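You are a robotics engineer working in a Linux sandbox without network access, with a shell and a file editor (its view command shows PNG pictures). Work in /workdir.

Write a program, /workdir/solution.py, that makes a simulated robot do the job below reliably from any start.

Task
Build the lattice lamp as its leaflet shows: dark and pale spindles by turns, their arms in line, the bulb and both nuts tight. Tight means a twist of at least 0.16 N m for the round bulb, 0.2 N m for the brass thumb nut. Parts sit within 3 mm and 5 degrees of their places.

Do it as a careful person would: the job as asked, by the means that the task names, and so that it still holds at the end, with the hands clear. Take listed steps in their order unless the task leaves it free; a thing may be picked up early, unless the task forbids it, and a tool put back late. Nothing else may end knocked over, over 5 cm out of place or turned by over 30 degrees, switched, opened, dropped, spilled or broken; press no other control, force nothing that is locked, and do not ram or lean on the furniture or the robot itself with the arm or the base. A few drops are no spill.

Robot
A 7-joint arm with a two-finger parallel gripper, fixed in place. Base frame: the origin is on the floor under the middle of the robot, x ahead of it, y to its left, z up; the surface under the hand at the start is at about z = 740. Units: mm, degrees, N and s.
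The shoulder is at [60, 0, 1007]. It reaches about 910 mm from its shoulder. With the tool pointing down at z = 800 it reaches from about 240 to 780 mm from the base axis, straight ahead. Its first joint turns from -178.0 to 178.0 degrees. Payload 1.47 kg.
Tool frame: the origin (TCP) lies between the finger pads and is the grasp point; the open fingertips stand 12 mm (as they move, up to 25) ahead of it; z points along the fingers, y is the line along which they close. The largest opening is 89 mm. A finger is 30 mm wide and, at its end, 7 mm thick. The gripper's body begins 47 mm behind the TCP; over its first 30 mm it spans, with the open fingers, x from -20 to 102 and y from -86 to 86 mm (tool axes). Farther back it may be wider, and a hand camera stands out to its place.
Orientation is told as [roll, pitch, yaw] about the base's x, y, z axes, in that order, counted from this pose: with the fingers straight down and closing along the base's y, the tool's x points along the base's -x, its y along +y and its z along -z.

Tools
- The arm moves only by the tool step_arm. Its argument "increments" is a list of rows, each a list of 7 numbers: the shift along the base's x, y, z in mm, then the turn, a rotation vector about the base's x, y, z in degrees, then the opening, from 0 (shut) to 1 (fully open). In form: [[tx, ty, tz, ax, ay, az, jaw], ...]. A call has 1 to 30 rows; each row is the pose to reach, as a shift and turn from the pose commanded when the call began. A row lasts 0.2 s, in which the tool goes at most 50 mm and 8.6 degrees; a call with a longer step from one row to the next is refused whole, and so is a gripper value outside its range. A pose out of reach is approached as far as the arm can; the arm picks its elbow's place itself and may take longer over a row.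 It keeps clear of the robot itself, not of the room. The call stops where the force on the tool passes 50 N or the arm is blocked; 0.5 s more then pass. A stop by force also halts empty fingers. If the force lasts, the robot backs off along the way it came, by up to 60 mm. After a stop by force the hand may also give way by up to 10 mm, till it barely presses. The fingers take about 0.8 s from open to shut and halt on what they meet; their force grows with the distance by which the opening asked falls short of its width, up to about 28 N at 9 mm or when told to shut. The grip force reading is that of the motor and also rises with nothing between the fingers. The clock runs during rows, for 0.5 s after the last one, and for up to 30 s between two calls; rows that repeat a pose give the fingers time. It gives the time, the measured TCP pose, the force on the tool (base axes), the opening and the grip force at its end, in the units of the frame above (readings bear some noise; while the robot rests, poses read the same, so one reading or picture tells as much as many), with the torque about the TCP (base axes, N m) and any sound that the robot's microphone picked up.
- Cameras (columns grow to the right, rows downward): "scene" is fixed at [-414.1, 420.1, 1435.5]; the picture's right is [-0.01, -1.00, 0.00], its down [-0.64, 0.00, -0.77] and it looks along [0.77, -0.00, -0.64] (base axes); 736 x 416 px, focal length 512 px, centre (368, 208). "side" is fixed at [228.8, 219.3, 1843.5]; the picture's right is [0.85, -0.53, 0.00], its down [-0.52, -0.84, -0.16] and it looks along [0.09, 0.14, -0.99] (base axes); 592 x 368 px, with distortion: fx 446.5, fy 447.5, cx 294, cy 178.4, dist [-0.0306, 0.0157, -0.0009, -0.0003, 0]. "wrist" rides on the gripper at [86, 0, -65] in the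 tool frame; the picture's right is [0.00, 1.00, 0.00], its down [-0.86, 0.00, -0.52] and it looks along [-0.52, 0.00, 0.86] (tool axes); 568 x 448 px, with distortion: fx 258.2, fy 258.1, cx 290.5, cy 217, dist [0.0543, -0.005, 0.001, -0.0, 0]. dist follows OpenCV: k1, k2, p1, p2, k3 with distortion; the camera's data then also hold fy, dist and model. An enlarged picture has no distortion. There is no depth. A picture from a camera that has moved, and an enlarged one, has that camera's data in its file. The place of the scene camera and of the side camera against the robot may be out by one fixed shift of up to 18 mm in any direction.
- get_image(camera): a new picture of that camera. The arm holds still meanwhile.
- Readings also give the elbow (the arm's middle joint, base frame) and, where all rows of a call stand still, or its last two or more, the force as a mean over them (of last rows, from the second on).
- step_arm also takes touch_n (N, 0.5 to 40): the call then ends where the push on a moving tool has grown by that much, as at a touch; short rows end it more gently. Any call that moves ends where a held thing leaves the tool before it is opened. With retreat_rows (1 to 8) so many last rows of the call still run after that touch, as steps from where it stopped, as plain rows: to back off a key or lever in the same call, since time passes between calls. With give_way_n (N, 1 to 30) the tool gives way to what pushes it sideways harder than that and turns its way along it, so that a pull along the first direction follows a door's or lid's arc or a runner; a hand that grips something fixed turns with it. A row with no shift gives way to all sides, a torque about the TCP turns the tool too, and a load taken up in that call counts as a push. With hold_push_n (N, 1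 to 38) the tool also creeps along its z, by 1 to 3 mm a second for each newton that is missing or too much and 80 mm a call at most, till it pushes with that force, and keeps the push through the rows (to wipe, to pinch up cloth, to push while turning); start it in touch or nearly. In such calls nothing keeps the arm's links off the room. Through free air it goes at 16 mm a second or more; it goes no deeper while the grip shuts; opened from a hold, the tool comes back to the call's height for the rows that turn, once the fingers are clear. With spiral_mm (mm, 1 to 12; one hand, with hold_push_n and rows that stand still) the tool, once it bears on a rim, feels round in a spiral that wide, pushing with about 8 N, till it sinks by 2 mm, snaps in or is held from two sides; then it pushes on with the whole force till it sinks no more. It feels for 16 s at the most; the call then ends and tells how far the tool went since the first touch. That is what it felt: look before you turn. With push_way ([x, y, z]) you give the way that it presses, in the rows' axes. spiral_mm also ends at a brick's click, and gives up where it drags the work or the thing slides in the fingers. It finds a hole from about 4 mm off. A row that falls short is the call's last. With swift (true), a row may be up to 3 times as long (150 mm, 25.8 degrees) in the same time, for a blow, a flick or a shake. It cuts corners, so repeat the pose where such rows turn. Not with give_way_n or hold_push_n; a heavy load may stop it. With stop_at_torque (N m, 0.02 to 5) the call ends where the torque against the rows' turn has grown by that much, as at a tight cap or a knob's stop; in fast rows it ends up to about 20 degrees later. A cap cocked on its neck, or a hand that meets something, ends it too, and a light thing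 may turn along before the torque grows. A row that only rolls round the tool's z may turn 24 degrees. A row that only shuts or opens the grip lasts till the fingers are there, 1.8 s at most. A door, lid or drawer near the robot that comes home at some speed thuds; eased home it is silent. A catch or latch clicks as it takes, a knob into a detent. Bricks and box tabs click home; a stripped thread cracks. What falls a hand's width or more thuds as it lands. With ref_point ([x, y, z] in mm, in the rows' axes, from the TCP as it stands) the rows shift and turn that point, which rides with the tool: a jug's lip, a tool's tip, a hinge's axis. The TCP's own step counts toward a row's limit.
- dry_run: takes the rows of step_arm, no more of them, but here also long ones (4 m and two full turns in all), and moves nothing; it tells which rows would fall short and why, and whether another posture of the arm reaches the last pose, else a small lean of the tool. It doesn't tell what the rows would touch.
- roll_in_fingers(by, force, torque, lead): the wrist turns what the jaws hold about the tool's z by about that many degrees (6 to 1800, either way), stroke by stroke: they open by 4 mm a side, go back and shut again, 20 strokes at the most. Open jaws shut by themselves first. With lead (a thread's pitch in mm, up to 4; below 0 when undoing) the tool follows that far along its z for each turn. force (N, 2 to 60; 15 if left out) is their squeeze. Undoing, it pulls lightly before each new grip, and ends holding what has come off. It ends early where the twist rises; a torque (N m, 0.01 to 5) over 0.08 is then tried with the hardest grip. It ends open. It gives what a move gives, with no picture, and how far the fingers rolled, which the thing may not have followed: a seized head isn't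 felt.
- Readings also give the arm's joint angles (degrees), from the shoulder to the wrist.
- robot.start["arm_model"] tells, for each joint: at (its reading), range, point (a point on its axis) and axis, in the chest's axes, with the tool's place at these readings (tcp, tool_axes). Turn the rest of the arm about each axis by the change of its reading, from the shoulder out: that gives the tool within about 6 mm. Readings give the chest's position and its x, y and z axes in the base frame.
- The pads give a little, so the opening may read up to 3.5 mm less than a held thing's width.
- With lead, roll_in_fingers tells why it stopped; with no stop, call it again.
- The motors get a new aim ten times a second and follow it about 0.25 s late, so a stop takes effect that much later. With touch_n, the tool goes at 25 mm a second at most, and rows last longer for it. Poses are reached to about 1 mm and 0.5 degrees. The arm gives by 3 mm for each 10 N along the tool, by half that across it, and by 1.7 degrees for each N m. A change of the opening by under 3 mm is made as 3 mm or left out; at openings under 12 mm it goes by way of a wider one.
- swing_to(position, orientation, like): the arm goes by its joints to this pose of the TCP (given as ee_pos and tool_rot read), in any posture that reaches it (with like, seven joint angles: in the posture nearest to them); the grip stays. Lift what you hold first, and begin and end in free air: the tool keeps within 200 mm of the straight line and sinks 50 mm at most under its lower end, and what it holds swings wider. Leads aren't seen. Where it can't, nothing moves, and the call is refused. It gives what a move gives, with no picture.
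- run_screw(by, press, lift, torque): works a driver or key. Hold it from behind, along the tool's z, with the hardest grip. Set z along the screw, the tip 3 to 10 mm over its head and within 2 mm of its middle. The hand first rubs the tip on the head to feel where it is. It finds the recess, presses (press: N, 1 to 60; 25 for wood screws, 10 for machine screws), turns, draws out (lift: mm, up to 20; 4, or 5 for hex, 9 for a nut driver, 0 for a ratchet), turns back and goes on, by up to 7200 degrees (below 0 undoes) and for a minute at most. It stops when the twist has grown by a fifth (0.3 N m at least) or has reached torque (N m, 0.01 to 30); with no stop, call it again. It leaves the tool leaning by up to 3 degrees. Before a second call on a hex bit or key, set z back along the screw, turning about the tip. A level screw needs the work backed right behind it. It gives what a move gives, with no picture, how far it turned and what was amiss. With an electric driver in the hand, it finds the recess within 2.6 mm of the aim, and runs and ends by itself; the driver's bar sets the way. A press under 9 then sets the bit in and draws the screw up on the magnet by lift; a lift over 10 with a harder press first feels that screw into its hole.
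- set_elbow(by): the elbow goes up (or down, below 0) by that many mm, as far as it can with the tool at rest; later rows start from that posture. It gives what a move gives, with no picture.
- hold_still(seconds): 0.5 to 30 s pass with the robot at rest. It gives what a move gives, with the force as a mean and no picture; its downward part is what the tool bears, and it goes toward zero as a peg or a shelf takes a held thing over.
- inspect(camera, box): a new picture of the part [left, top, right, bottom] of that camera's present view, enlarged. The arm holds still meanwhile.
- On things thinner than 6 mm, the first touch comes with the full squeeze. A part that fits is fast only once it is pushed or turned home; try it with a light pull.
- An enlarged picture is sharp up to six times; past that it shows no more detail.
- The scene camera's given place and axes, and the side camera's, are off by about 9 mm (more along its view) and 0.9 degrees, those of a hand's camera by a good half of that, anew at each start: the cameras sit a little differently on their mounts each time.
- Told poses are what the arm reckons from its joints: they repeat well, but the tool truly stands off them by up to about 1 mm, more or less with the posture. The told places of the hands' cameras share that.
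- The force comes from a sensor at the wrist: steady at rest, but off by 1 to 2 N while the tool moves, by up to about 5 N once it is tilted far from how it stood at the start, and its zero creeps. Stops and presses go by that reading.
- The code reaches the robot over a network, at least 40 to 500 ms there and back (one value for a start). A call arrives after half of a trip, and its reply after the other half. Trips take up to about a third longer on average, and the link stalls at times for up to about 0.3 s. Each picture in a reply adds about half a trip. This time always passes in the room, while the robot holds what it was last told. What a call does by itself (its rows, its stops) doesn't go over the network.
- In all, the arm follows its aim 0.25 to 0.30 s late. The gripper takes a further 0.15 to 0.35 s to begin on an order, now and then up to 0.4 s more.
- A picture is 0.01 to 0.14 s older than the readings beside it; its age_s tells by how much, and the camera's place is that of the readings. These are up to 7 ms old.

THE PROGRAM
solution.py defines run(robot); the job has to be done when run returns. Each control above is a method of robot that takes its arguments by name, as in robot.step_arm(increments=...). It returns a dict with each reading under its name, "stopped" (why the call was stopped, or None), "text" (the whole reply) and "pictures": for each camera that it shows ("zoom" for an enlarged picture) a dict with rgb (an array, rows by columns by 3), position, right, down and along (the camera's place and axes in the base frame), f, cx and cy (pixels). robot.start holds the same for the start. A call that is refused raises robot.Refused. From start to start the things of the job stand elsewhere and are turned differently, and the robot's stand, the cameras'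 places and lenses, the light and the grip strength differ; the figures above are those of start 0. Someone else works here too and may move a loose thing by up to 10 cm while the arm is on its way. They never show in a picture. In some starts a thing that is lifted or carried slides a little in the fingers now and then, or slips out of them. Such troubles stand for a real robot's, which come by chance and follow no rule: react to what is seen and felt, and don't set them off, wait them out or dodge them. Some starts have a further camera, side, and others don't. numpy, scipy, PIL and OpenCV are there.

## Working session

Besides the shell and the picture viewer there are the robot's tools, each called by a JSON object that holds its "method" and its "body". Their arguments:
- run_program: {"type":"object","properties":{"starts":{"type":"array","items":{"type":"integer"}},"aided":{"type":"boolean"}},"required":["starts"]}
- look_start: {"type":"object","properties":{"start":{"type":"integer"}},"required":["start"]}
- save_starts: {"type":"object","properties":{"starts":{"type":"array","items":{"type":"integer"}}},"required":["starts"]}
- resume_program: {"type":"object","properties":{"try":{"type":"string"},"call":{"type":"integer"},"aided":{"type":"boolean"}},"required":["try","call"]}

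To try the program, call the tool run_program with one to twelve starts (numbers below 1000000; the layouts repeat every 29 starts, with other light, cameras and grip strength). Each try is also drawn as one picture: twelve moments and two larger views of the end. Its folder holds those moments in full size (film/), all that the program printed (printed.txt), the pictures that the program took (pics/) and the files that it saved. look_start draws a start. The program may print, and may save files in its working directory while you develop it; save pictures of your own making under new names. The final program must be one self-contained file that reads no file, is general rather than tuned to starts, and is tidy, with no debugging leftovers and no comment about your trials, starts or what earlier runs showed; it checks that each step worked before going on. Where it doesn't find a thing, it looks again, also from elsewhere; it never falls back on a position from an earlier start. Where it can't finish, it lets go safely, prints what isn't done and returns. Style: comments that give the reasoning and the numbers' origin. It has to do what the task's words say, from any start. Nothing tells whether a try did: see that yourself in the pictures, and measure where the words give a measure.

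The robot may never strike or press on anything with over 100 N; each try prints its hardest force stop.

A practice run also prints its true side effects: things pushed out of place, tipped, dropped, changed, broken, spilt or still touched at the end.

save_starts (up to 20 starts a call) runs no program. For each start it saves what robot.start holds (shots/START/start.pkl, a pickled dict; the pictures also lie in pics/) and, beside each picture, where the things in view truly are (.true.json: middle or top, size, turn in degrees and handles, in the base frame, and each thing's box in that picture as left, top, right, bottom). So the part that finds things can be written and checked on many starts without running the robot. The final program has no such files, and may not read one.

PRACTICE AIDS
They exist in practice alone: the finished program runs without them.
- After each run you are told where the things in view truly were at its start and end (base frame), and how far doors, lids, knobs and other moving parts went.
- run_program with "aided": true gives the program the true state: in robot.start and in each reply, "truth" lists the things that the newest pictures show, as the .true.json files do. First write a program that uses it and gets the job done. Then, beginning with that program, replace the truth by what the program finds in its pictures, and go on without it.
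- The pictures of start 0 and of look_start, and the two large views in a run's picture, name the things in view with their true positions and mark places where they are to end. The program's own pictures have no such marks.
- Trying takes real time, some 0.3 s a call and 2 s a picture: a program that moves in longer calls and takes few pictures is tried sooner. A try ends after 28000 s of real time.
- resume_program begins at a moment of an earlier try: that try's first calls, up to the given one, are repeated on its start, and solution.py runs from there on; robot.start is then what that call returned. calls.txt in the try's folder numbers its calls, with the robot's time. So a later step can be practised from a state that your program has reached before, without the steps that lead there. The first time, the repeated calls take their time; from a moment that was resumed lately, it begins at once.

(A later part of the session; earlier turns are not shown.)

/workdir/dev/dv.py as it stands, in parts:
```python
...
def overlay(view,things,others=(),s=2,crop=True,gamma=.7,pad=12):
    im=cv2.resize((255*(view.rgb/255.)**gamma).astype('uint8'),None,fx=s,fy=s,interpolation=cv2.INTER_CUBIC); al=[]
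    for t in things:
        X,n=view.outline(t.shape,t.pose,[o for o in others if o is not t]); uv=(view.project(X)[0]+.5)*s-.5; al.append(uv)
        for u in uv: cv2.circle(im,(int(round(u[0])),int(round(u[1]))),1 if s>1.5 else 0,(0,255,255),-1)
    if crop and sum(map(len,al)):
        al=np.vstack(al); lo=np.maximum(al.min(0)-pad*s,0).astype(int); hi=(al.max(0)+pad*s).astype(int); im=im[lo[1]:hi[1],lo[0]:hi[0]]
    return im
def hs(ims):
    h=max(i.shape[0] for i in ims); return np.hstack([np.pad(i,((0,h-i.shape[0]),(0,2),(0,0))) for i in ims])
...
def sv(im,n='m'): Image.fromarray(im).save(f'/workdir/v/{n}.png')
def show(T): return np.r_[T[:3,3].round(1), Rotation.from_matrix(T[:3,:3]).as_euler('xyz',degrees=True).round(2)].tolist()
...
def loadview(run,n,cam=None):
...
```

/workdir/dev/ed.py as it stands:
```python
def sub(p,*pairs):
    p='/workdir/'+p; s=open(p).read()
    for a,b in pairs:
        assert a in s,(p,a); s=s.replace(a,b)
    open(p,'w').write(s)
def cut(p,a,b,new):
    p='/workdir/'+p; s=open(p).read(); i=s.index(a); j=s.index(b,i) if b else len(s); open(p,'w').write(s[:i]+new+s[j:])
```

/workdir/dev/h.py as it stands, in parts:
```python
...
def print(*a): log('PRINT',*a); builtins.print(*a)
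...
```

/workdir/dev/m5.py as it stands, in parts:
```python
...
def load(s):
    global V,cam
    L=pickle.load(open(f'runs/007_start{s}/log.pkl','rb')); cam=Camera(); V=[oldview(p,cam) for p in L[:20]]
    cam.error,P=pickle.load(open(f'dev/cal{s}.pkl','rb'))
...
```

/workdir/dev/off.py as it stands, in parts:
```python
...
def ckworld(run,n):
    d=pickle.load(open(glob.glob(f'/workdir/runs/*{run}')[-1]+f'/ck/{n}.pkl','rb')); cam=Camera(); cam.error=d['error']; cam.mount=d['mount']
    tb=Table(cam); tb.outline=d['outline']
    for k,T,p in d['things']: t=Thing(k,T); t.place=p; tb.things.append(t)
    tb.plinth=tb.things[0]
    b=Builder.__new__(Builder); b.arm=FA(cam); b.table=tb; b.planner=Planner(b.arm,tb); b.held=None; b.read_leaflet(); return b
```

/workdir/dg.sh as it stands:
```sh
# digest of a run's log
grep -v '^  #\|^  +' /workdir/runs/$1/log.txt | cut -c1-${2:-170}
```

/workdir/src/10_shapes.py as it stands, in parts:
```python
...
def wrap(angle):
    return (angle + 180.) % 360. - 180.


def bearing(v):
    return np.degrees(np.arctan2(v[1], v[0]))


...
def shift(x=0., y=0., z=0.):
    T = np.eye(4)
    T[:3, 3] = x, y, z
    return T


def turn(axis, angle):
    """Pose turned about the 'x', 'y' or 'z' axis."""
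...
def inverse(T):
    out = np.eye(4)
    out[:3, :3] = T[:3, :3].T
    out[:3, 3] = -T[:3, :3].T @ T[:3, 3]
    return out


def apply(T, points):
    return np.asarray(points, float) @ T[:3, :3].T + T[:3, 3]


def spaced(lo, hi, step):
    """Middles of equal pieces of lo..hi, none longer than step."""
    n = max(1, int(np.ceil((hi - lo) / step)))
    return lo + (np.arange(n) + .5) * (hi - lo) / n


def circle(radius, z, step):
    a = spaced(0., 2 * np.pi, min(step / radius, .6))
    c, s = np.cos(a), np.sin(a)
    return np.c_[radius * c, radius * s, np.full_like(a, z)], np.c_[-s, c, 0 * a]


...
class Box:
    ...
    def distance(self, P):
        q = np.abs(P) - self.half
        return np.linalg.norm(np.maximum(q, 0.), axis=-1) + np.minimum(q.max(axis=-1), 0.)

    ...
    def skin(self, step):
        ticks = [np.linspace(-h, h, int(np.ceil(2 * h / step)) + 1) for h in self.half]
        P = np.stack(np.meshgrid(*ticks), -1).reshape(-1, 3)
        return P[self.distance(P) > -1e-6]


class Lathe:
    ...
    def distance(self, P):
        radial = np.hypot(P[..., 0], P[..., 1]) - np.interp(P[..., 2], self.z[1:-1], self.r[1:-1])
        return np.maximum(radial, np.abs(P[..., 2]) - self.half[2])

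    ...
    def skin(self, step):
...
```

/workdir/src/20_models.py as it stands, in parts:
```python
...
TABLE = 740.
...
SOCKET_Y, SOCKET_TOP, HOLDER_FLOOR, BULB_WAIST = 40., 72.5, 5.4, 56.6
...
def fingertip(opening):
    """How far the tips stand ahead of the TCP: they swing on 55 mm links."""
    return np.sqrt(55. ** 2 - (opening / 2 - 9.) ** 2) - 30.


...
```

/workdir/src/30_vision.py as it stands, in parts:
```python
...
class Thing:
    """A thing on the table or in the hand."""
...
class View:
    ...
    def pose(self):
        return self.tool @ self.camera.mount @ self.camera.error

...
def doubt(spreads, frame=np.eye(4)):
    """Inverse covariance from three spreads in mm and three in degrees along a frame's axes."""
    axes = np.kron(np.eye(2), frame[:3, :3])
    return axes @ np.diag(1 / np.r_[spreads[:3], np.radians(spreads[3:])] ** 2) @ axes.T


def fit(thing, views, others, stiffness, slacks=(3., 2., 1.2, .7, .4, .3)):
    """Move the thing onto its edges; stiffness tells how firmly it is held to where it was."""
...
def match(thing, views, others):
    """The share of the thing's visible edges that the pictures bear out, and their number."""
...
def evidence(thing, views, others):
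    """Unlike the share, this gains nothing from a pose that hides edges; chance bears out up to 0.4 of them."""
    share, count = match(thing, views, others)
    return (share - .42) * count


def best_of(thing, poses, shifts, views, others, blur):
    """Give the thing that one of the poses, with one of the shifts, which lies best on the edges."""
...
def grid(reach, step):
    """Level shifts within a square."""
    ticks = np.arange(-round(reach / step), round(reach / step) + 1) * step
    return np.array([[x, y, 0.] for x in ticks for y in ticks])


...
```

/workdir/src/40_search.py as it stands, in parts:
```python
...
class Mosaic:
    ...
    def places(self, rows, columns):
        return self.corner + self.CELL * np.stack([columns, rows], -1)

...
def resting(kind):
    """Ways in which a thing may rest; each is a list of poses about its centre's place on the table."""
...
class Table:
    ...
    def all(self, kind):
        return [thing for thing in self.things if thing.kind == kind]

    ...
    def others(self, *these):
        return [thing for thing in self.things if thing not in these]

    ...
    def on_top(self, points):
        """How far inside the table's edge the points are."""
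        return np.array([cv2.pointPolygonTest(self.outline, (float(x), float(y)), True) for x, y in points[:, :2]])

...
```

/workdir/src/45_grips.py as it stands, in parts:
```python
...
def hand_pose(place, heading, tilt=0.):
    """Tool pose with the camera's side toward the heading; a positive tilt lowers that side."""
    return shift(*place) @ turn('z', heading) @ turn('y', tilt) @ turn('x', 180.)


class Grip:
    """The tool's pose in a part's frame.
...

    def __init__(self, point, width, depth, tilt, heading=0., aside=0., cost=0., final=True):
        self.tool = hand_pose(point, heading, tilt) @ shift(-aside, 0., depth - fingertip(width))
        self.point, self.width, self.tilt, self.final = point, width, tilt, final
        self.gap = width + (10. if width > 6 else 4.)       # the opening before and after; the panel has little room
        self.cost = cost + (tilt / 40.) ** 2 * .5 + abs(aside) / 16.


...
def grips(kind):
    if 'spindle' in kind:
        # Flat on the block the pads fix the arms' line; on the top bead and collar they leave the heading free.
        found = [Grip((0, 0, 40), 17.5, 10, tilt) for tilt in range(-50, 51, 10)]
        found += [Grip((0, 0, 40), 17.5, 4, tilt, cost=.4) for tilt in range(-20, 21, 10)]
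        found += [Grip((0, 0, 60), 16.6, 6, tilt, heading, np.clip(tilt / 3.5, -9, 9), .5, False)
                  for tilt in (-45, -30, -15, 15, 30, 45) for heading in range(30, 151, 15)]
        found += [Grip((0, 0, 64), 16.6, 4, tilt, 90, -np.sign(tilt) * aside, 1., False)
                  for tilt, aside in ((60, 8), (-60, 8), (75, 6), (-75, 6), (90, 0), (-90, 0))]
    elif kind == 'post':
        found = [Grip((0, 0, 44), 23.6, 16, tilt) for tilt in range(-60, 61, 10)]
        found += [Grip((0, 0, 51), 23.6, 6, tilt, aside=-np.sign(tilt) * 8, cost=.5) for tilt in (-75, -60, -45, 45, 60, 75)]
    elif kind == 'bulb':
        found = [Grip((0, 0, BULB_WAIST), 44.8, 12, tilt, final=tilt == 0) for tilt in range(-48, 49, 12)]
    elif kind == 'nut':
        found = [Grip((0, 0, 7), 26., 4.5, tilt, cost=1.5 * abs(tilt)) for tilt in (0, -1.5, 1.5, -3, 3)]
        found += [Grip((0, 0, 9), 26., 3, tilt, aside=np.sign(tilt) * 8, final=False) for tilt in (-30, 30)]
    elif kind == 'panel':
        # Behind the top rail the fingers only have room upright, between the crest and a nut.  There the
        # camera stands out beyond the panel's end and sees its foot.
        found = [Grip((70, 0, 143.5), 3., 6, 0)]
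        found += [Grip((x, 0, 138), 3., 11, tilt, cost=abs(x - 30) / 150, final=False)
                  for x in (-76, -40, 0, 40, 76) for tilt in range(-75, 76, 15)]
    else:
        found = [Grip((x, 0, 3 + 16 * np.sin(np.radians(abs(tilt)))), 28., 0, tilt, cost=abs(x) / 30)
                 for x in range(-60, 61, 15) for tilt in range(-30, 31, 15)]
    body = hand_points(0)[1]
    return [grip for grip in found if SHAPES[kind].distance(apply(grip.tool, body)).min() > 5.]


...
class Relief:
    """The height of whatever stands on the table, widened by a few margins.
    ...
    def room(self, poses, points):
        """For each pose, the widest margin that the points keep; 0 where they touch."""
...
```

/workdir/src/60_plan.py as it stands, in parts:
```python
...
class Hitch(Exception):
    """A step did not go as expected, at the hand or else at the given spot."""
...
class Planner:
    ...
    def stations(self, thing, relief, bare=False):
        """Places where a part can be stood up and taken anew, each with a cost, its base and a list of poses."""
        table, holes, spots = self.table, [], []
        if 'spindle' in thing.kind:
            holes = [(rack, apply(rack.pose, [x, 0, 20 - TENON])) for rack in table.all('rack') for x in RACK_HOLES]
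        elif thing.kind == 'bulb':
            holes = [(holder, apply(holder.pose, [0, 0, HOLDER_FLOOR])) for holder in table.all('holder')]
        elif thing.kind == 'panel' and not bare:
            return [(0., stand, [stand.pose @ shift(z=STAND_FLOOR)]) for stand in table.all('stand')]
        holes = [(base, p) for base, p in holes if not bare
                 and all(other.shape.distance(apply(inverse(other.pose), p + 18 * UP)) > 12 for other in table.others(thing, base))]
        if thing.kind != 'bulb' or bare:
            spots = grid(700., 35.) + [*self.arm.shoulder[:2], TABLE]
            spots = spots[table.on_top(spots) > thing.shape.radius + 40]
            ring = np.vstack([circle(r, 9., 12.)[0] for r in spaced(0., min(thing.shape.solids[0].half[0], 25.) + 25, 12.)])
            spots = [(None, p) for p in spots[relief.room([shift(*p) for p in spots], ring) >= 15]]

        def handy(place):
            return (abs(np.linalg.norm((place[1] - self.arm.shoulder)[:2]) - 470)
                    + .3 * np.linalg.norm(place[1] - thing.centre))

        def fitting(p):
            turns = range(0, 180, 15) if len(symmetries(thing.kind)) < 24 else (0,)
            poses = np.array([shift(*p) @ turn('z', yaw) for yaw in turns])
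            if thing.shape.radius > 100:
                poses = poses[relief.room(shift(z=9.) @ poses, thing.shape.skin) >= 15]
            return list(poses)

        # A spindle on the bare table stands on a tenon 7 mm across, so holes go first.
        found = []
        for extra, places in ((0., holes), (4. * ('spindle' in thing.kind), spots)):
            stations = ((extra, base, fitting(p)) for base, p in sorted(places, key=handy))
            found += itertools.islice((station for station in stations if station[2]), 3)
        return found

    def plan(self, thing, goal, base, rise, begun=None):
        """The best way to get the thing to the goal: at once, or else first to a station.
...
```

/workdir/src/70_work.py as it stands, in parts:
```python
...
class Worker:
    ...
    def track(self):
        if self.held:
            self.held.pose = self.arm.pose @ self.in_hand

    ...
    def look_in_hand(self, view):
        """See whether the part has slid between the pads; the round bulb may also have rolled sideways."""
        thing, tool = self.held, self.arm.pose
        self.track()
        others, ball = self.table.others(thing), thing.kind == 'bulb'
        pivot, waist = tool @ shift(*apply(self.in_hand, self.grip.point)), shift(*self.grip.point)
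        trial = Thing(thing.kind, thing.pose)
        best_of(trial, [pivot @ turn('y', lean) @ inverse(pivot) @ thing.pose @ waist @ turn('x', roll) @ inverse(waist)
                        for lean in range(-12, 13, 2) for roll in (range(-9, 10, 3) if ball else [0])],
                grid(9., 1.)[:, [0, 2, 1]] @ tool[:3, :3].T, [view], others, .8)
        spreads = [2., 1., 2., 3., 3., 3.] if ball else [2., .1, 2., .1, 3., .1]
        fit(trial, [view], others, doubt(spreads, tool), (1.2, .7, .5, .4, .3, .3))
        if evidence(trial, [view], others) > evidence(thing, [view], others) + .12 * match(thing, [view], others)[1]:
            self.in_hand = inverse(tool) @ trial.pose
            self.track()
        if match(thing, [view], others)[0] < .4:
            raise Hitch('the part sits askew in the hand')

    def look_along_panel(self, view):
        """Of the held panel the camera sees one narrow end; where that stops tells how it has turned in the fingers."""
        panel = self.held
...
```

View /workdir/v/m.png

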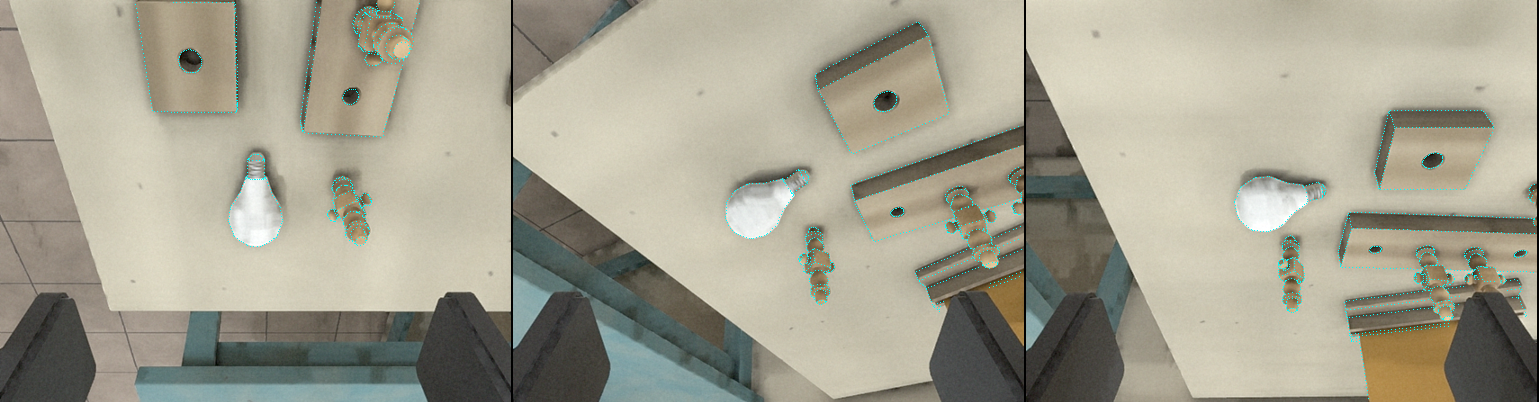

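```bash
cd /workdir; python3 - <<'E'
exec(open('dev/ed.py').read())
sub('src/45_grips.py',
 ("for tilt in range(-48, 49, 12)]","for tilt in range(-120, 121, 12)]"))
sub('src/60_plan.py',
 ('''        if thing.kind != 'bulb' or bare:
            spots = grid(700., 35.) + [*self.arm.shoulder[:2], TABLE]
            spots = spots[table.on_top(spots) > thing.shape.radius + 40]
            ring = np.vstack([circle(r, 9., 12.)[0] for r in spaced(0., min(thing.shape.solids[0].half[0], 25.) + 25, 12.)])
            spots = [(None, p) for p in spots[relief.room([shift(*p) for p in spots], ring) >= 15]]
''','''        spots = grid(700., 35.) + [*self.arm.shoulder[:2], TABLE]
        spots = spots[table.on_top(spots) > thing.shape.radius + 40]
        ring = np.vstack([circle(r, 9., 12.)[0] for r in spaced(0., min(thing.shape.solids[0].half[0], 25.) + 25, 12.)])
        spots = [(None, p) for p in spots[relief.room([shift(*p) for p in spots], ring) >= 15]]
'''),
 ("table, holes, spots = self.table, [], []","table, holes = self.table, []"),
 ('''        def fitting(p):
''','''        def fitting(base, p):
            if thing.kind == 'bulb' and not base:
                return [shift(*p) @ attitude for attitude in resting('bulb')[1][::2]]
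'''),
 ('''        # A spindle on the bare table stands on a tenon 7 mm across, so holes go first.
''','''        # On the bare table a spindle stands on a tenon 7 mm across and the bulb only lies, so holes go first.
'''),
 ("(4. * ('spindle' in thing.kind), spots)","(4. * (thing.kind.endswith(('spindle', 'bulb'))), spots)"),
 ("fitting(p)) for base","fitting(base, p)) for base"))
E
sed -i "s/(4. \* (thing.kind.endswith(('spindle', 'bulb'))), spots)/(4. * thing.kind.endswith(('spindle', 'bulb')), spots)/" src/60_plan.py
cat > dev/t24.py <<'E'
# plans for a bulb that lies anywhere
exec(open('/workdir/dev/off.py').read())
b=ckworld('030_start5',69); t=b.table.all('bulb')[0]; p=b.places[0]
def chain(b,t,p):
    out=[]; keep=t.pose
    for k in range(4):
        try: t0=time.time(); q=b.plan(p,[t])
        except Hitch: out.append('NONE'); break
        out.append(f"{q.grip.tilt}:{q.cost:.0f}{'' if q.final else 'h' if q.base else 't'}")
        if q.final: break
        t.pose=q.goal
    t.pose=keep; return ' '.join(out)
t0=time.time(); print(chain(b,t,p),time.time()-t0); rng=np.random.default_rng(0)
for r in (300,500,650,720,770,820,860):
    res=[]
    while len(res)<8:
        az=np.radians(rng.uniform(-30,90)); c=np.array([60+r*np.cos(az),r*np.sin(az),TABLE])
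        t.pose=shift(*c)@turn('z',rng.uniform(0,360))@resting('bulb')[1][0]
        if b.table.on_top(c[None])[0]<40 or Relief(b.table.others(t)).room([shift(z=0)@t.pose],t.shape.skin[t.shape.skin[:,2]>0]*1.)[0]<0: continue
        if min(o.shape.distance(apply(inverse(o.pose)@t.pose,t.shape.skin)).min() for o in b.table.others(t) if o.kind!='leaflet')<15: continue
        res.append(f"({wrap(bearing(t.pose[:3,2])-np.degrees(az)):.0f}) "+chain(b,t,p))
    print(r,' | '.join(res),flush=True)
E
timeout 550 python3 dev/t24.py
```

```text
(no output)
```

```bash
cd /workdir; python3 - <<'E'
s=open('dev/t24.py').read()
s=s.replace("    while len(res)<8:\n","    for _ in range(60):\n        if len(res)==8: break\n").replace(" or Relief(b.table.others(t)).room([shift(z=0)@t.pose],t.shape.skin[t.shape.skin[:,2]>0]*1.)[0]<0","").replace("time.time()-t0);","time.time()-t0,flush=True);")
open('dev/t24.py','w').write(s)
E
timeout 300 python3 dev/t24.py
```

```text
-72:12h 0:0 0.3747992515563965
300 
500 (-51) 48:6h 0:0 | (-81) -36:5h 0:0 | (139) -48:6h 0:0 | (-50) 48:6h 0:0 | (118) -36:6h 0:0 | (125) -36:6h 0:0
650 (-168) 48:6h 0:0 | (-93) 24:5h 0:0 | (-97) -48:6h 0:0 | (37) -60:7h 0:0 | (126) -36:5h 0:0
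720 (-48) -72:9h 0:0 | (-146) 60:7h 0:0 | (121) -48:6h 0:0 | (-25) -72:8h 0:0 | (-84) -60:7h 0:0 | (-140) -36:6h 0:0 | (173) 60:7h 0:0 | (119) 24:5h 0:0
770 (83) NONE | (48) NONE | (154) NONE | (-137) 60:8h 0:0 | (-118) 24:6h 0:0 | (157) 48:6h 0:0 | (78) -72:12h 0:0 | (17) -96:17t -36:5h 0:0
820 (-91) NONE | (143) NONE | (55) NONE | (-112) NONE | (81) NONE | (164) NONE | (57) NONE | (-34) -108:21t 24:5h 0:0
860 (-60) NONE | (-125) NONE | (154) 24:6h 0:0 | (49) NONE | (-97) NONE | (31) NONE | (33) NONE | (75) NONE
```

```bash
cd /workdir; python3 - <<'E'
exec(open('dev/ed.py').read())
sub('src/45_grips.py',
 ("aside=0., cost=0., final=True):\n        self.tool = hand_pose(point, heading, tilt) @ shift(-aside, 0., depth - fingertip(width))",
  "aside=0., cost=0., final=True, skew=0.):\n        self.tool = (shift(*point) @ turn('x', skew) @ hand_pose((0, 0, 0), heading, tilt)\n                     @ shift(-aside, 0., depth - fingertip(width)))"),
 ("for tilt in range(-120, 121, 12)]","for tilt in range(-120, 121, 12)]\n        found += [Grip((0, 0, BULB_WAIST), 44.8, 8, tilt, cost=1.5, final=False, skew=skew)\n                  for tilt in range(-135, 136, 15) for skew in (-28, 28)]"))
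E
timeout 300 python3 dev/t24.py; grep -h "+ bulb" runs/0[23]*/log.txt | awk '{print $4,$5,$6,$7,$8,$9}' | tr -d '[],' | awk '{printf "%d/%d/%d ", sqrt(($1-60)^2+$2^2), $5, $6}'; python3 - <<'E'
import pickle,numpy as np
for s in (1,2,4,8,10,13,14,17,18,19):
    th=pickle.load(open(f'/workdir/dev/world{s}.pkl','rb'))[0]
    print(s,[(k,int(np.hypot(T[0,3]-60,T[1,3])),int(np.degrees(np.arccos(min(1,T[2,2]))))) for k,T in th if k in('bulb','holder','nut','panel')])
E
grep -n "bulb" src/20_models.py
```

```text
-75:10h 0:0 0.20542120933532715
300 
500 (-51) 48:6h 0:0 | (-81) -36:5h 0:0 | (139) -48:6h 0:0 | (-50) 48:6h 0:0 | (118) -36:6h 0:0 | (125) -36:6h 0:0
650 (-168) 48:6h 0:0 | (-93) 24:5h 0:0 | (-97) -48:6h 0:0 | (37) -60:7h 0:0 | (126) -36:5h 0:0
720 (-48) -72:9h 0:0 | (-146) 60:7h 0:0 | (121) -48:6h 0:0 | (-25) -72:8h 0:0 | (-84) -60:7h 0:0 | (-140) -36:6h 0:0 | (173) 60:7h 0:0 | (119) 24:5h 0:0
770 (83) NONE | (48) NONE | (154) NONE | (-137) 60:8h 0:0 | (-118) 24:6h 0:0 | (157) 48:6h 0:0 | (78) -75:11h 0:0 | (17) -96:17t -36:5h 0:0
820 (-91) NONE | (143) NONE | (55) -90:23t 24:5h 0:0 | (-112) 30:8h 0:0 | (81) -75:14h 0:0 | (164) NONE | (57) -90:20t 24:5h 0:0 | (-34) -105:21t 24:5h 0:0
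860 (-60) NONE | (-125) 15:8h 0:0 | (154) 24:6h 0:0 | (49) NONE | (-97) NONE | (31) NONE | (33) NONE | (75) NONE
592/0/0 626/68/-100 417/69/-144 593/0/0 627/66/-100 576/72/59 654/0/0 564/71/89 625/74/-100 641/0/0 594/72/175 548/81/80 417/69/-144 626/70/-94 416/70/-140 626/70/-99 417/70/-144 417/70/-140 508/70/110 718/70/-44 417/70/-144 626/70/-104 551/0/0 593/0/0 594/70/174 654/0/0 532/70/-59 508/70/110 718/70/-44 626/70/-104 415/70/-90 551/0/0 1 [('holder', 523, 0), ('panel', 634, 2), ('nut', 497, 0), ('nut', 402, 0), ('bulb', 564, 70)]
2 [('holder', 512, 0), ('panel', 583, 1), ('nut', 460, 0), ('nut', 332, 0), ('bulb', 417, 70)]
4 [('panel', 786, 0), ('nut', 473, 0), ('nut', 523, 0), ('bulb', 654, 0), ('holder', 654, 0)]
8 [('holder', 681, 0), ('panel', 766, 0), ('nut', 522, 0), ('nut', 584, 0), ('bulb', 532, 70)]
10 [('holder', 670, 0), ('panel', 829, 1), ('nut', 564, 0), ('nut', 558, 0), ('bulb', 626, 70)]
13 [('holder', 523, 0), ('panel', 721, 0), ('nut', 459, 0), ('nut', 394, 0), ('bulb', 573, 70)]
14 [('panel', 805, 0), ('nut', 528, 0), ('nut', 579, 0), ('bulb', 641, 0), ('holder', 641, 0)]
17 [('panel', 780, 1), ('nut', 449, 0), ('nut', 492, 0), ('bulb', 597, 0), ('holder', 597, 0)]
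18 [('panel', 694, 0), ('nut', 415, 0), ('nut', 411, 0), ('bulb', 576, 0), ('holder', 576, 0)]
19 [('holder', 630, 0), ('panel', 758, 0), ('nut', 440, 0), ('nut', 483, 0), ('bulb', 594, 70)]
53:    'bulb': Shape(Lathe([(2.8, 0), (5.3, 2), (6.1, 4), (6.8, 4), (6.8, 19), (8.25, 19), (13.6, 33), (21.1, 45.2),
62:PARTS = {'top rail': 1, 'middle rail': 1, 'panel': 1, 'bulb': 1, 'nut': 2, 'post': 4, 'dark spindle': 5, 'pale spindle': 5}
```

```bash
cd /workdir; bash dg.sh 030_start6 200 | sed -n 3,40p; echo; bash dg.sh 030_start7 200 | awk '/PRINT|False|ACCEPTED|^\+|sight|along|arms|PUSHED|STARTED/';  echo; bash dg.sh 030_start6 200 | tail -n +40 | awk '/PRINT|False|ACCEPTED|^\+|sight|along|arms|PUSHED|STARTED/'
```

```text
CHECKPOINT 70 BUILD bulb t 79.2
plan bulb cost 5.1 tilt -36 final False take [666.3, -101.4, 773.4, -178.5, 34.4, -106.9] put [617.8, 30.7, 811.3, 180.0, -36.0, -90.0] 0.1s
look 75 bulb 0.94/186 [0.2, -0.5, -0.2, 1.0, 3.2, -1.0] 
plan bulb cost 2.7 tilt -36 final False take [667.0, -102.0, 773.2, 177.4, 34.3, -110.2] put [619.5, 30.4, 811.3, -180.0, -36.0, -105.0] 0.0s
take 79 0.91/372 [0.6, -0.0, -0.0, 0.0, -0.0, -0.6]  w 44.5
in hand 88 0.90/190 0.55/156 0.55/156 0.90/190 [0.0, 0.0, 0.0, -0.0, 0.0, -0.0] ACCEPTED 
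refit holder 0.84/81 [0.4, -0.6, 0.0, 0.0, 0.0, -0.0]
lowered [3.3, -0.9, 15.2] calls 59
in hand 151 0.87/198 0.85/190 0.85/190 0.85/190 [2.4, 0.3, -0.3, 0.4, -2.5, 0.9]  
refit holder 0.86/155 [0.5, -0.1, 0.0, 0.0, -0.0, -0.1]
lowered [2.5, -0.8, 14.6] calls 64
PRINT bulb: the part does not go in
CHECKPOINT 215 RECOVER bulb t 291.8
TRUTH [('spindle', [576.0, 221.0, 791.0], 0), ('spindle', [609.0, 186.0, 791.0], 0), ('spindle', [579.0, 118.0, 780.0], 0), ('spindle', [676.0, 117.0, 791.0], 0), ('spindle', [706.0, -33.0, 780.0], 0)
in hand 221 0.87/196 0.83/190 0.83/190 0.83/190 [2.0, 0.0, -0.6, 0.2, -2.0, 0.4]  
refit holder 0.85/160 [0.5, 0.1, -0.0, -0.0, 0.0, -0.1]
lowered [4.2, -1.1, 14.4] calls 53
in hand 278 0.85/198 0.81/190 0.81/190 0.81/190 [2.3, 0.1, -0.5, 0.3, -2.4, 0.4]  
refit holder 0.85/150 [0.4, -0.0, -0.0, 0.0, -0.0, -0.1]
lowered [3.1, -0.3, 14.2] calls 58
PRINT setting the bulb aside: the part does not go in
recognise 6s missing {'bulb': 1} gone []
+ pale spindle 0.15/0.62 [705.4, -34.4, 739.4, 0.0, -0.0, 144.4] TRUE [0.5, 1.4, 0.6] tilt 0 vs 0.0 yaw 0.6
+ pale spindle 0.12/0.59 [675.4, 116.0, 750.7, 0.0, -0.0, 133.9] TRUE [0.6, 1.0, 0.3] tilt 0 vs 0.0 yaw 0.1
  rejected [('bulb', 0.11, [399.0, 201.0, 758.0]), ('bulb', 0.03, [402.0, 184.0, 784.0]), ('bulb', 0.03, [778.0, -198.0, 784.0])]
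recognise 1s missing {} gone []
+ bulb 0.32/0.62 [395.6, 245.0, 745.2, -0.3, 70.4, -90.0] 
  rejected []
CHECKPOINT 381 BUILD bulb t 528.7
plan bulb cost 5.8 tilt 24 final False take [395.9, 183.5, 772.0, -179.9, -46.4, 90.2] put [623.6, 25.8, 812.5, 180.0, 24.0, 30.0] 0.0s
look 386 bulb 0.82/322 [-0.3, 0.6, 0.5, -0.0, 0.1, 0.2] 
plan bulb cost 3.3 tilt 24 final False take [395.9, 184.1, 772.5, -179.7, -46.4, 90.3] put [619.6, 28.1, 812.5, 180.0, 24.0, 90.0] 0.1s
take 390 0.84/634 [0.1, 0.0, 0.4, -0.1, -0.0, 0.1]  w 45.6
in hand 399 0.81/264 0.78/266 0.78/266 0.78/266 [0.0, -0.6, 0.2, -1.2, 0.1, -0.0]  
refit holder 0.83/242 [0.4, 0.6, -0.1, -0.0, -0.0, -0.1]
lowered [0.6, 0.6, -0.4] calls 5
plan bulb cost 0.0 tilt 0 final True take [619.9, 24.1, 813.4, 180.0, 0.0, 89.9] put [463.7, 393.1, 872.8, 180.0, 0.0, 96.0] 0.0s
look 411 bulb 0.95/207 [0.7, 1.0, 0.0, 0.0, 0.0, -0.0] 

in hand 392 0.83/502 0.47/502 0.47/502 0.83/502 [0.0, 0.0, 0.0, -0.0, -0.0, -0.0] ACCEPTED TRUE [-1.0, 0.3, -0.7] tilt 0 vs 0.6
judge 430 upper spindle 5 False 0.85/256 [1.1, -0.8, 1.5, 0.7, 0.3, -4.2] TRUE [-1.3, 0.4, -0.6] tilt 0 vs 0.8 yaw 4.1
PRINT upper spindle 5: the part is not seen to sit right
+ pale spindle 0.10/0.50 [576.5, 158.2, 750.5, 0.0, -0.0, 129.7] TRUE [-0.5, -0.2, 0.5] tilt 0 vs 0.0 yaw -0.7
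in hand 554 0.80/418 0.47/449 0.47/449 0.80/418 [-0.0, -0.0, 0.0, 0.0, 0.0, -0.0] ACCEPTED TRUE [-0.3, 0.1, -0.1] tilt 0 vs 0.3 yaw -0.1
arms -0.2(0.2) 1.6(-1.6) -0.1(0.1) 0.7(-0.7) -0.9(0.9) 1.0(-1.0) 0.3(-0.3) 0.7(-0.6) 0.8(-0.8) 0.3(-0.2)
along panel 722 0.75/245 change in panel axes [2.5, 0.0, -1.2, 0.0, -1.0, -0.0]
sight panel [1.5, 0.7, -1.0, -3.6, -0.2, -0.1]
sight panel [-0.4, -0.1, -1.4, -0.2, 0.3, 0.2]
sight panel [-0.1, -1.0, 1.1, -0.2, -0.0, 0.0]
PRINT undone []

in hand 488 0.75/344 0.30/343 0.30/343 0.75/344 [0.0, 0.0, 0.0, 0.0, 0.0, -0.0] ACCEPTED TRUE [0.3, -0.0, 0.8] tilt 1 vs 0.3
in hand 577 0.73/468 0.31/460 0.31/460 0.73/468 [0.0, 0.0, 0.0, -0.0, -0.0, 0.0] ACCEPTED TRUE [0.8, 0.3, 0.1] tilt 0 vs 0.1 yaw 0.1
plan lower spindle 3 cost 7.8 tilt -30 final False take [274.3, 784.8, 792.9, 180.0, -30.0, 77.1] put [357.6, 579.2, 804.0, 180.0, -30.0, 135.0] 0.4s
plan lower spindle 3 cost 5.4 tilt -30 final False take [274.6, 786.3, 793.0, 180.0, -29.9, 77.9] put [357.6, 579.2, 804.0, 180.0, -30.0, 135.0] 0.1s
in hand 660 0.74/443 0.43/457 0.43/457 0.74/443 [0.0, 0.0, 0.0, -0.0, 0.0, -0.0] ACCEPTED TRUE [-0.3, 1.0, 0.1] tilt 0 vs 0.3 yaw -0.1
plan upper spindle 2 cost 5.0 tilt -30 final False take [354.9, 714.1, 820.8, 180.0, -29.9, 110.1] put [353.7, 583.1, 831.8, 180.0, -30.0, 120.0] 0.2s
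plan upper spindle 2 cost 3.5 tilt -30 final False take [355.5, 714.0, 820.5, -179.7, -29.9, 109.6] put [575.5, 218.0, 831.8, 180.0, -30.0, 90.0] 0.2s
in hand 927 0.79/471 0.49/459 0.49/459 0.79/471 [0.0, 0.0, -0.0, 0.0, 0.0, -0.0] ACCEPTED TRUE [0.6, 0.3, 0.4] tilt 0 vs 0.2 yaw 0.1
arms 0.0(-0.0) 0.8(-0.8) 0.4(-0.4) 0.6(-0.6) 0.4(-0.4) -1.2(1.2) -0.6(0.6) -0.8(0.8) -0.2(0.2) -1.1(1.1)
along panel 1092 0.82/202 change in panel axes [6.8, -0.2, -3.1, -0.1, -2.7, -0.0]
sight panel [0.6, 0.8, -0.8, -3.2, -0.4, -0.2]
sight panel [1.6, 1.0, -1.0, 3.8, -0.9, -0.1]
sight panel [0.9, 0.6, -1.3, -3.4, -0.4, -0.1]
sight panel [2.1, 0.7, -1.0, 3.7, -1.5, -0.1]
sight panel [0.7, 0.4, -0.7, -3.3, -0.4, -0.2]
sight panel [2.8, 1.0, -2.2, 0.2, -0.8, -0.1]
sight panel [-0.7, -0.3, 0.4, 0.0, -0.0, 0.1]
PRINT undone []
```

```bash
cd /workdir; grep -n -A26 "^in hand 88" runs/030_start6/log.txt | cut -c1-150; grep -n "HOLDER_FLOOR\|'holder'" src/20_models.py; sed -n 53,56p src/20_models.py; cat > dev/t25.py <<'E'
exec(open('/workdir/dev/dv.py').read())
V=[loadview('030_start6',n) for n in (79,88,151,399)]
sv(hs([overlay(v,[t for t in v.things if t.kind in('bulb','holder')],v.things,s=.68,crop=False) for v in V]))
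for v in V[1:]: print(show(v.held.pose),show(v.d['in_hand']))
E
python3 dev/t25.py
```

```text
71:in hand 88 0.90/190 0.55/156 0.55/156 0.90/190 [0.0, 0.0, 0.0, -0.0, 0.0, -0.0] ACCEPTED 
72-refit holder 0.84/81 [0.4, -0.6, 0.0, 0.0, 0.0, -0.0]
73-  #89 5x[-1.9,-1.3,-0.2,6.7,-12.2,0.8,0] -> [617.4,29.7,846.6] F[0.5,0.3,-0.3] T[-0.05,0.07,-0.04] w44.5  
74-  #90 3x[0,0,-12.8,0,0,0,0]{'touch_n': 6.0} -> [617.7,29.7,833.6] F[0.1,0.4,-0.3] T[-0.06,0,-0.01] w44.5  
75-  #91 6x[0,0,-8.5,0,0,0,0]{'touch_n': 14.0} -> [618.7,29.6,829.9] F[-2.1,0.4,7.6] T[-0.05,0.07,-0.02] w44.5  
76-  #92 1x[-0.8,0,0,0,0,0,0]{'touch_n': 14.0} -> [618.4,29.6,829.8] F[-0.1,0,7] T[-0.01,-0.02,-0.02] w44.5  
77-  #93 2x[2.1,0.4,7.5,-0,0,0,0] -> [619.2,30.2,833.1] F[0.4,0.1,-0.3] T[-0.02,0.04,-0.02] w44.5  
78-  #94 6x[0,0,-7.5,0,0,0,0]{'touch_n': 14.0} -> [619.8,30.2,830] F[-2.2,0.1,7.6] T[-0.02,0.06,0] w44.5  
79-  #95 1x[-0.8,-0.1,0,0,0,0,0]{'touch_n': 14.0} -> [619.5,30.2,829.9] F[0.1,0,6.4] T[-0.02,-0.09,0.01] w44.5  
80-  #96 2x[-0.4,1.1,7.5,0,0,0,0] -> [617.6,30.9,832.6] F[0,0.4,0.1] T[-0.03,-0.01,0] w44.5  
81-  #97 6x[0,0,-7.5,0,0,0,0]{'touch_n': 14.0} -> [618.7,31,830] F[-1.8,-0.1,7.4] T[-0.04,0.1,-0.02] w44.5  
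82-  #98 1x[-0.8,-0.2,0,0,0,0,0]{'touch_n': 14.0} -> [618.4,31,829.9] F[0,0,6.2] T[-0.07,-0.05,-0.02] w44.5  
83-  #99 2x[-0.6,-0.4,7.5,0,0,0,0] -> [616.3,30.9,832.8] F[0.1,0.6,-0.1] T[-0.08,0.01,-0.02] w44.5  
84-  #100 6x[0,0,-7.5,0,0,0,0]{'touch_n': 14.0} -> [616.8,30.9,829.7] F[-1.2,0.2,7.4] T[-0.07,0.03,-0.01] w44.5  
85-  #101 1x[-0.8,-0.1,0,0,0,0,0]{'touch_n': 14.0} -> [616.9,30.9,829.7] F[-1.2,0.2,7.1] T[-0.07,0,0.01] w44.5  
86-  #102 1x[-0.8,-0.1,0,0,0,0,0]{'touch_n': 14.0} -> [616.7,30.9,829.7] F[0,0.2,6.6] T[-0.08,-0.05,-0.01] w44.5  
87-  #103 2x[1.6,-1.3,7.5,0,0,0,0] -> [616.4,29.2,832.8] F[0.1,0.5,-0.5] T[-0.09,0,-0.02] w44.5  
88-  #104 6x[0,0,-7.5,0,0,0,0]{'touch_n': 14.0} -> [617.2,29.5,829.8] F[-2.1,0.2,7] T[-0.09,-0.02,0.02] w44.5  
89-  #105 1x[-0.8,-0.1,0,0,0,0,0]{'touch_n': 14.0} -> [617.1,29.5,829.8] F[-0.3,0.2,6] T[-0.09,-0.08,0] w44.5  
90-  #106 2x[2.2,-0.6,7.5,0,0,0,0] -> [617.7,28.4,832.8] F[0.6,0.2,-0.5] T[-0.05,0.05,-0.04] w44.5  
91-  #107 6x[0,0,-7.5,0,0,0,0]{'touch_n': 14.0} -> [618.7,28.3,829.6] F[-1.1,0.2,7.3] T[-0.05,0.03,-0.02] w44.5  
92-  #108 1x[-0.8,-0.1,0,0,0,0,0]{'touch_n': 14.0} -> [618.6,28.3,829.6] F[0.2,-0.1,6.2] T[-0.02,-0.02,-0.03] w44.5  
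93-  #109 2x[1.9,1.1,7.5,0,0,0,0] -> [618.5,29.5,832.4] F[0.1,0.2,0.2] T[0,0.01,-0.02] w44.5  
94-  #110 6x[0,0,-7.5,0,0,0,0]{'touch_n': 14.0} -> [619.6,29.6,829.9] F[-2.4,0.1,7.7] T[-0.04,0.02,0.01] w44.5  
95-  #111 1x[-0.8,-0.1,0,0,0,0,0]{'touch_n': 14.0} -> [619.3,29.6,829.8] F[-0.2,0.2,7] T[-0.03,-0.07,-0.01] w44.5  
96-  #112 2x[2.1,1.3,7.5,0,0,0,0] -> [620,30.8,832.6] F[0.2,0.4,-0.2] T[-0.04,0.02,-0.02] w44.5  
97-  #113 6x[0,0,-7.5,0,0,0,0]{'touch_n': 14.0} -> [620.7,31,829.9] F[-1.1,0,7.6] T[0.01,0.02,-0.01] w44.5  
11:SOCKET_Y, SOCKET_TOP, HOLDER_FLOOR, BULB_WAIST = 40., 72.5, 5.4, 56.6
57:    'holder': Shape(block(70, 60, 0, 21, 'beech'), Rim(7.4, shift(z=21))),
63:KIT = {'leaflet': 1, 'rack': 2, 'pegs': 1, 'holder': 1, **PARTS}
    'bulb': Shape(Lathe([(2.8, 0), (5.3, 2), (6.1, 4), (6.8, 4), (6.8, 19), (8.25, 19), (13.6, 33), (21.1, 45.2),
                         (22.8, BULB_WAIST), (18.9, 68.4), (8.3, 76.8)], colour='white')),
    'panel': Shape(block(179.6, 3, 0, 149.5, 'amber')),
    'stand': Shape(block(200, 60, 0, STAND_FLOOR, 'beech'), *[block(200, 7, STAND_FLOOR, 34, 'beech', y=y) for y in (7, -7)]),
[617.6, 24.0, 780.7, -0.08, -0.02, -104.76] [-32.8, -0.0, 57.8, 180.0, -35.88, -0.0]
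[618.0, 23.1, 780.9, -0.02, -0.03, -105.04] [-24.7, 9.9, 63.8, 169.88, -26.19, 0.06]
[619.6, 23.8, 781.2, -0.09, -0.11, 89.84] [23.9, -0.0, 63.0, 180.0, 24.01, 0.0]
```

View /workdir/v/m.png

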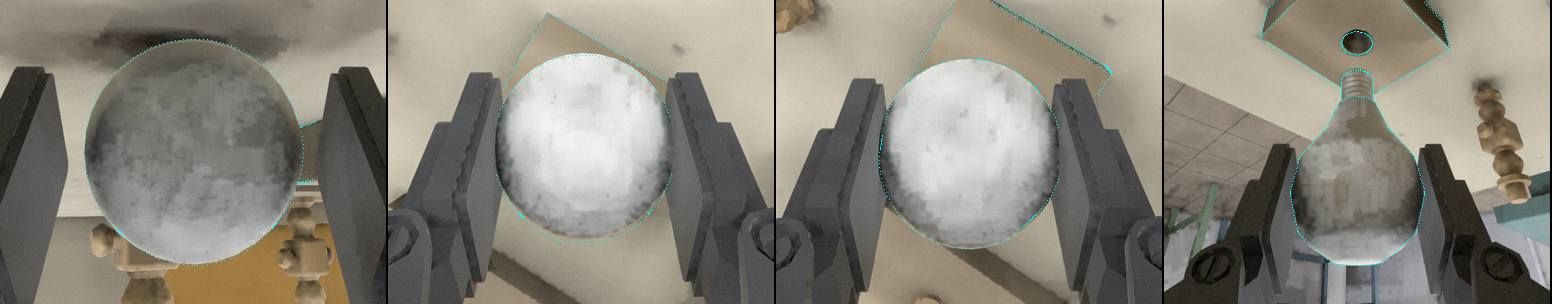

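```bash
cd /workdir; cat dev/t17.py; cp src/70_work.py /tmp/old_work.py; python3 - <<'E'
exec(open('dev/ed.py').read())
cut('src/70_work.py','        others, ball = self.table.others(thing), thing.kind','        if match(thing, [view], others)[0] < .4:\n            raise Hitch(\'the part sits askew',
'''        others, ball = self.table.others(thing), thing.kind == 'bulb'
        pivot, waist = tool @ shift(*apply(self.in_hand, self.grip.point)), shift(*self.grip.point)
        count = match(thing, [view], others)[1]
        scores = {thing: evidence(thing, [view], others)}
        # The more a trial may change, the more edges it has to gain; a turn is often hard to see.
        for leans, rolls, spread, handicap in (([0], [0], .1, .12), (range(-12, 13, 2), range(-9, 10, 3), 3., .16)):
            trial = Thing(thing.kind, thing.pose)
            best_of(trial, [pivot @ turn('y', lean) @ inverse(pivot) @ thing.pose @ waist @ turn('x', roll) @ inverse(waist)
                            for lean in leans for roll in (rolls if ball else [0])],
                    grid(9., 1.)[:, [0, 2, 1]] @ tool[:3, :3].T, [view], others, .8)
            spreads = [2., 1., 2., spread, spread, spread] if ball else [2., .1, 2., .1, spread, .1]
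            fit(trial, [view], others, doubt(spreads, tool), (1.2, .7, .5, .4, .3, .3))
            scores[trial] = evidence(trial, [view], others) - handicap * count
        self.in_hand = inverse(tool) @ max(scores, key=scores.get).pose
        self.track()
''')
sub('src/45_grips.py',
 ("        found = [Grip((0, 0, BULB_WAIST), 44.8, 12, tilt, final=tilt == 0) for tilt in range(-120, 121, 12)]",
  "        # At a tilt near -53 the globe hides the cap from the camera.\n        found = [Grip((0, 0, BULB_WAIST), 44.8, 12, tilt, cost=2.5 * (abs(tilt + 53) < 25), final=tilt == 0)\n                 for tilt in range(-120, 121, 12)]"),
 ("tilt, cost=1.5, final=False, skew=skew)","tilt, cost=3., final=False, skew=skew)"))
E
sed -n '/def look_in_hand/,/def look_along/p' src/70_work.py
```

```text
# in-hand looks against the truth
import sys,re; sys.path.insert(0,'/workdir/dev')
from dv import *
import types
def terr(v,kind,pose):
    c=apply(pose,SHAPES[kind].centre); T=[q for q in (v.d['truth'] or []) if q['name'].replace('bored ','')==kind]
    if not T: return None
    q=min(T,key=lambda q:np.linalg.norm(q['centre']-c)); lean=angle_between(pose[:3,2],UP)
    return np.r_[q['centre']-c,min(q['tilt'],180-q['tilt'])-min(lean,180-lean)]
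for run in sys.argv[1:]:
    for l in open(f'/workdir/runs/{run}/log.txt'):
        m=re.match(r'in hand (\d+)',l)
        if not m: continue
        v=loadview(run,int(m[1])); w=Worker.__new__(Worker); w.held=v.held; w.in_hand=v.d['in_hand']; w.grip=grips(v.held.kind)[v.d['grip']]
        if v.held.kind=='bulb' and run<'023': w.in_hand=w.in_hand@shift(z=-1)
        w.arm=types.SimpleNamespace(pose=v.tool); w.table=Table(v.camera); w.table.things=v.things; w.track(); p=w.held.pose.copy(); e0=terr(v,v.held.kind,p); b=w.in_hand; t0=time.time()
        try: w.look_in_hand(v); h=''
        except Hitch: h='HITCH'
        acc=b is not w.in_hand; e1=terr(v,v.held.kind,w.held.pose)
        if acc or h or 'ACCEPTED' in l or v.held.kind=='bulb' or (e1 is not None and np.abs(e1).max()>1.6):
            d=untwist(inverse(v.tool)@w.held.pose@inverse(p)@v.tool)
            print(run[9:],m[1],v.held.kind,'was'*('ACCEPTED' in l),'ACC'*acc,h,np.round(match(w.held,[v],w.table.others(w.held))[0],2),'moved',(inverse(v.tool)[:3,:3]@(w.held.centre-apply(p,w.held.shape.centre))).round(1),np.degrees(d[3:]).round(1),'err',e0 if e0 is None else e0.round(1),e1 if e1 is None else e1.round(1),f'{time.time()-t0:.1f}s')
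    def look_in_hand(self, view):
        """See whether the part has slid between the pads; the round bulb may also have rolled sideways."""
        thing, tool = self.held, self.arm.pose
        self.track()
        others, ball = self.table.others(thing), thing.kind == 'bulb'
        pivot, waist = tool @ shift(*apply(self.in_hand, self.grip.point)), shift(*self.grip.point)
        count = match(thing, [view], others)[1]
        scores = {thing: evidence(thing, [view], others)}
        # The more a trial may change, the more edges it has to gain; a turn is often hard to see.
        for leans, rolls, spread, handicap in (([0], [0], .1, .12), (range(-12, 13, 2), range(-9, 10, 3), 3., .16)):
            trial = Thing(thing.kind, thing.pose)
            best_of(trial, [pivot @ turn('y', lean) @ inverse(pivot) @ thing.pose @ waist @ turn('x', roll) @ inverse(waist)
                            for lean in leans for roll in (rolls if ball else [0])],
                    grid(9., 1.)[:, [0, 2, 1]] @ tool[:3, :3].T, [view], others, .8)
            spreads = [2., 1., 2., spread, spread, spread] if ball else [2., .1, 2., .1, spread, .1]
            fit(trial, [view], others, doubt(spreads, tool), (1.2, .7, .5, .4, .3, .3))
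            scores[trial] = evidence(trial, [view], others) - handicap * count
        self.in_hand = inverse(tool) @ max(scores, key=scores.get).pose
        self.track()
        if match(thing, [view], others)[0] < .4:
            raise Hitch('the part sits askew in the hand')

    def look_along_panel(self, view):
```

```bash
cd /workdir; sed -i 's/acc=b is not w.in_hand;/acc=np.abs(b-w.in_hand).max()>1e-6;/; s/ or v.held.kind==.bulb. or (e1/ or (e1/' dev/t17.py; (python3 dev/t17.py 029_start8 029_start19 029_start4 029_start0 > /tmp/a.txt & python3 dev/t17.py 030_start6 030_start7 030_start3 > /tmp/b.txt; wait); cat /tmp/a.txt /tmp/b.txt | cut -c1-170
```

```text
Traceback (most recent call last):
  File "/workdir/dev/t17.py", line 22, in <module>
    print(run[9:],m[1],v.held.kind,'was'*('ACCEPTED' in l),'ACC'*acc,h,np.round(match(w.held,[v],w.table.others(w.held))[0],2),'moved',(inverse(v.tool)[:3,:3]@(w.held.centre-apply(p,w.held.shape.centre))).round(1),np.degrees(d[3:]).round(1),'err',e0 if e0 is None else e0.round(1),e1 if e1 is None else e1.round(1),f'{time.time()-t0:.1f}s')
                                                           ~~~~~^~~~
TypeError: can't multiply sequence by non-int of type 'numpy.bool'
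Traceback (most recent call last):
  File "/workdir/dev/t17.py", line 22, in <module>
    print(run[9:],m[1],v.held.kind,'was'*('ACCEPTED' in l),'ACC'*acc,h,np.round(match(w.held,[v],w.table.others(w.held))[0],2),'moved',(inverse(v.tool)[:3,:3]@(w.held.centre-apply(p,w.held.shape.centre))).round(1),np.degrees(d[3:]).round(1),'err',e0 if e0 is None else e0.round(1),e1 if e1 is None else e1.round(1),f'{time.time()-t0:.1f}s')
                                                           ~~~~~^~~~
TypeError: can't multiply sequence by non-int of type 'numpy.bool'
```

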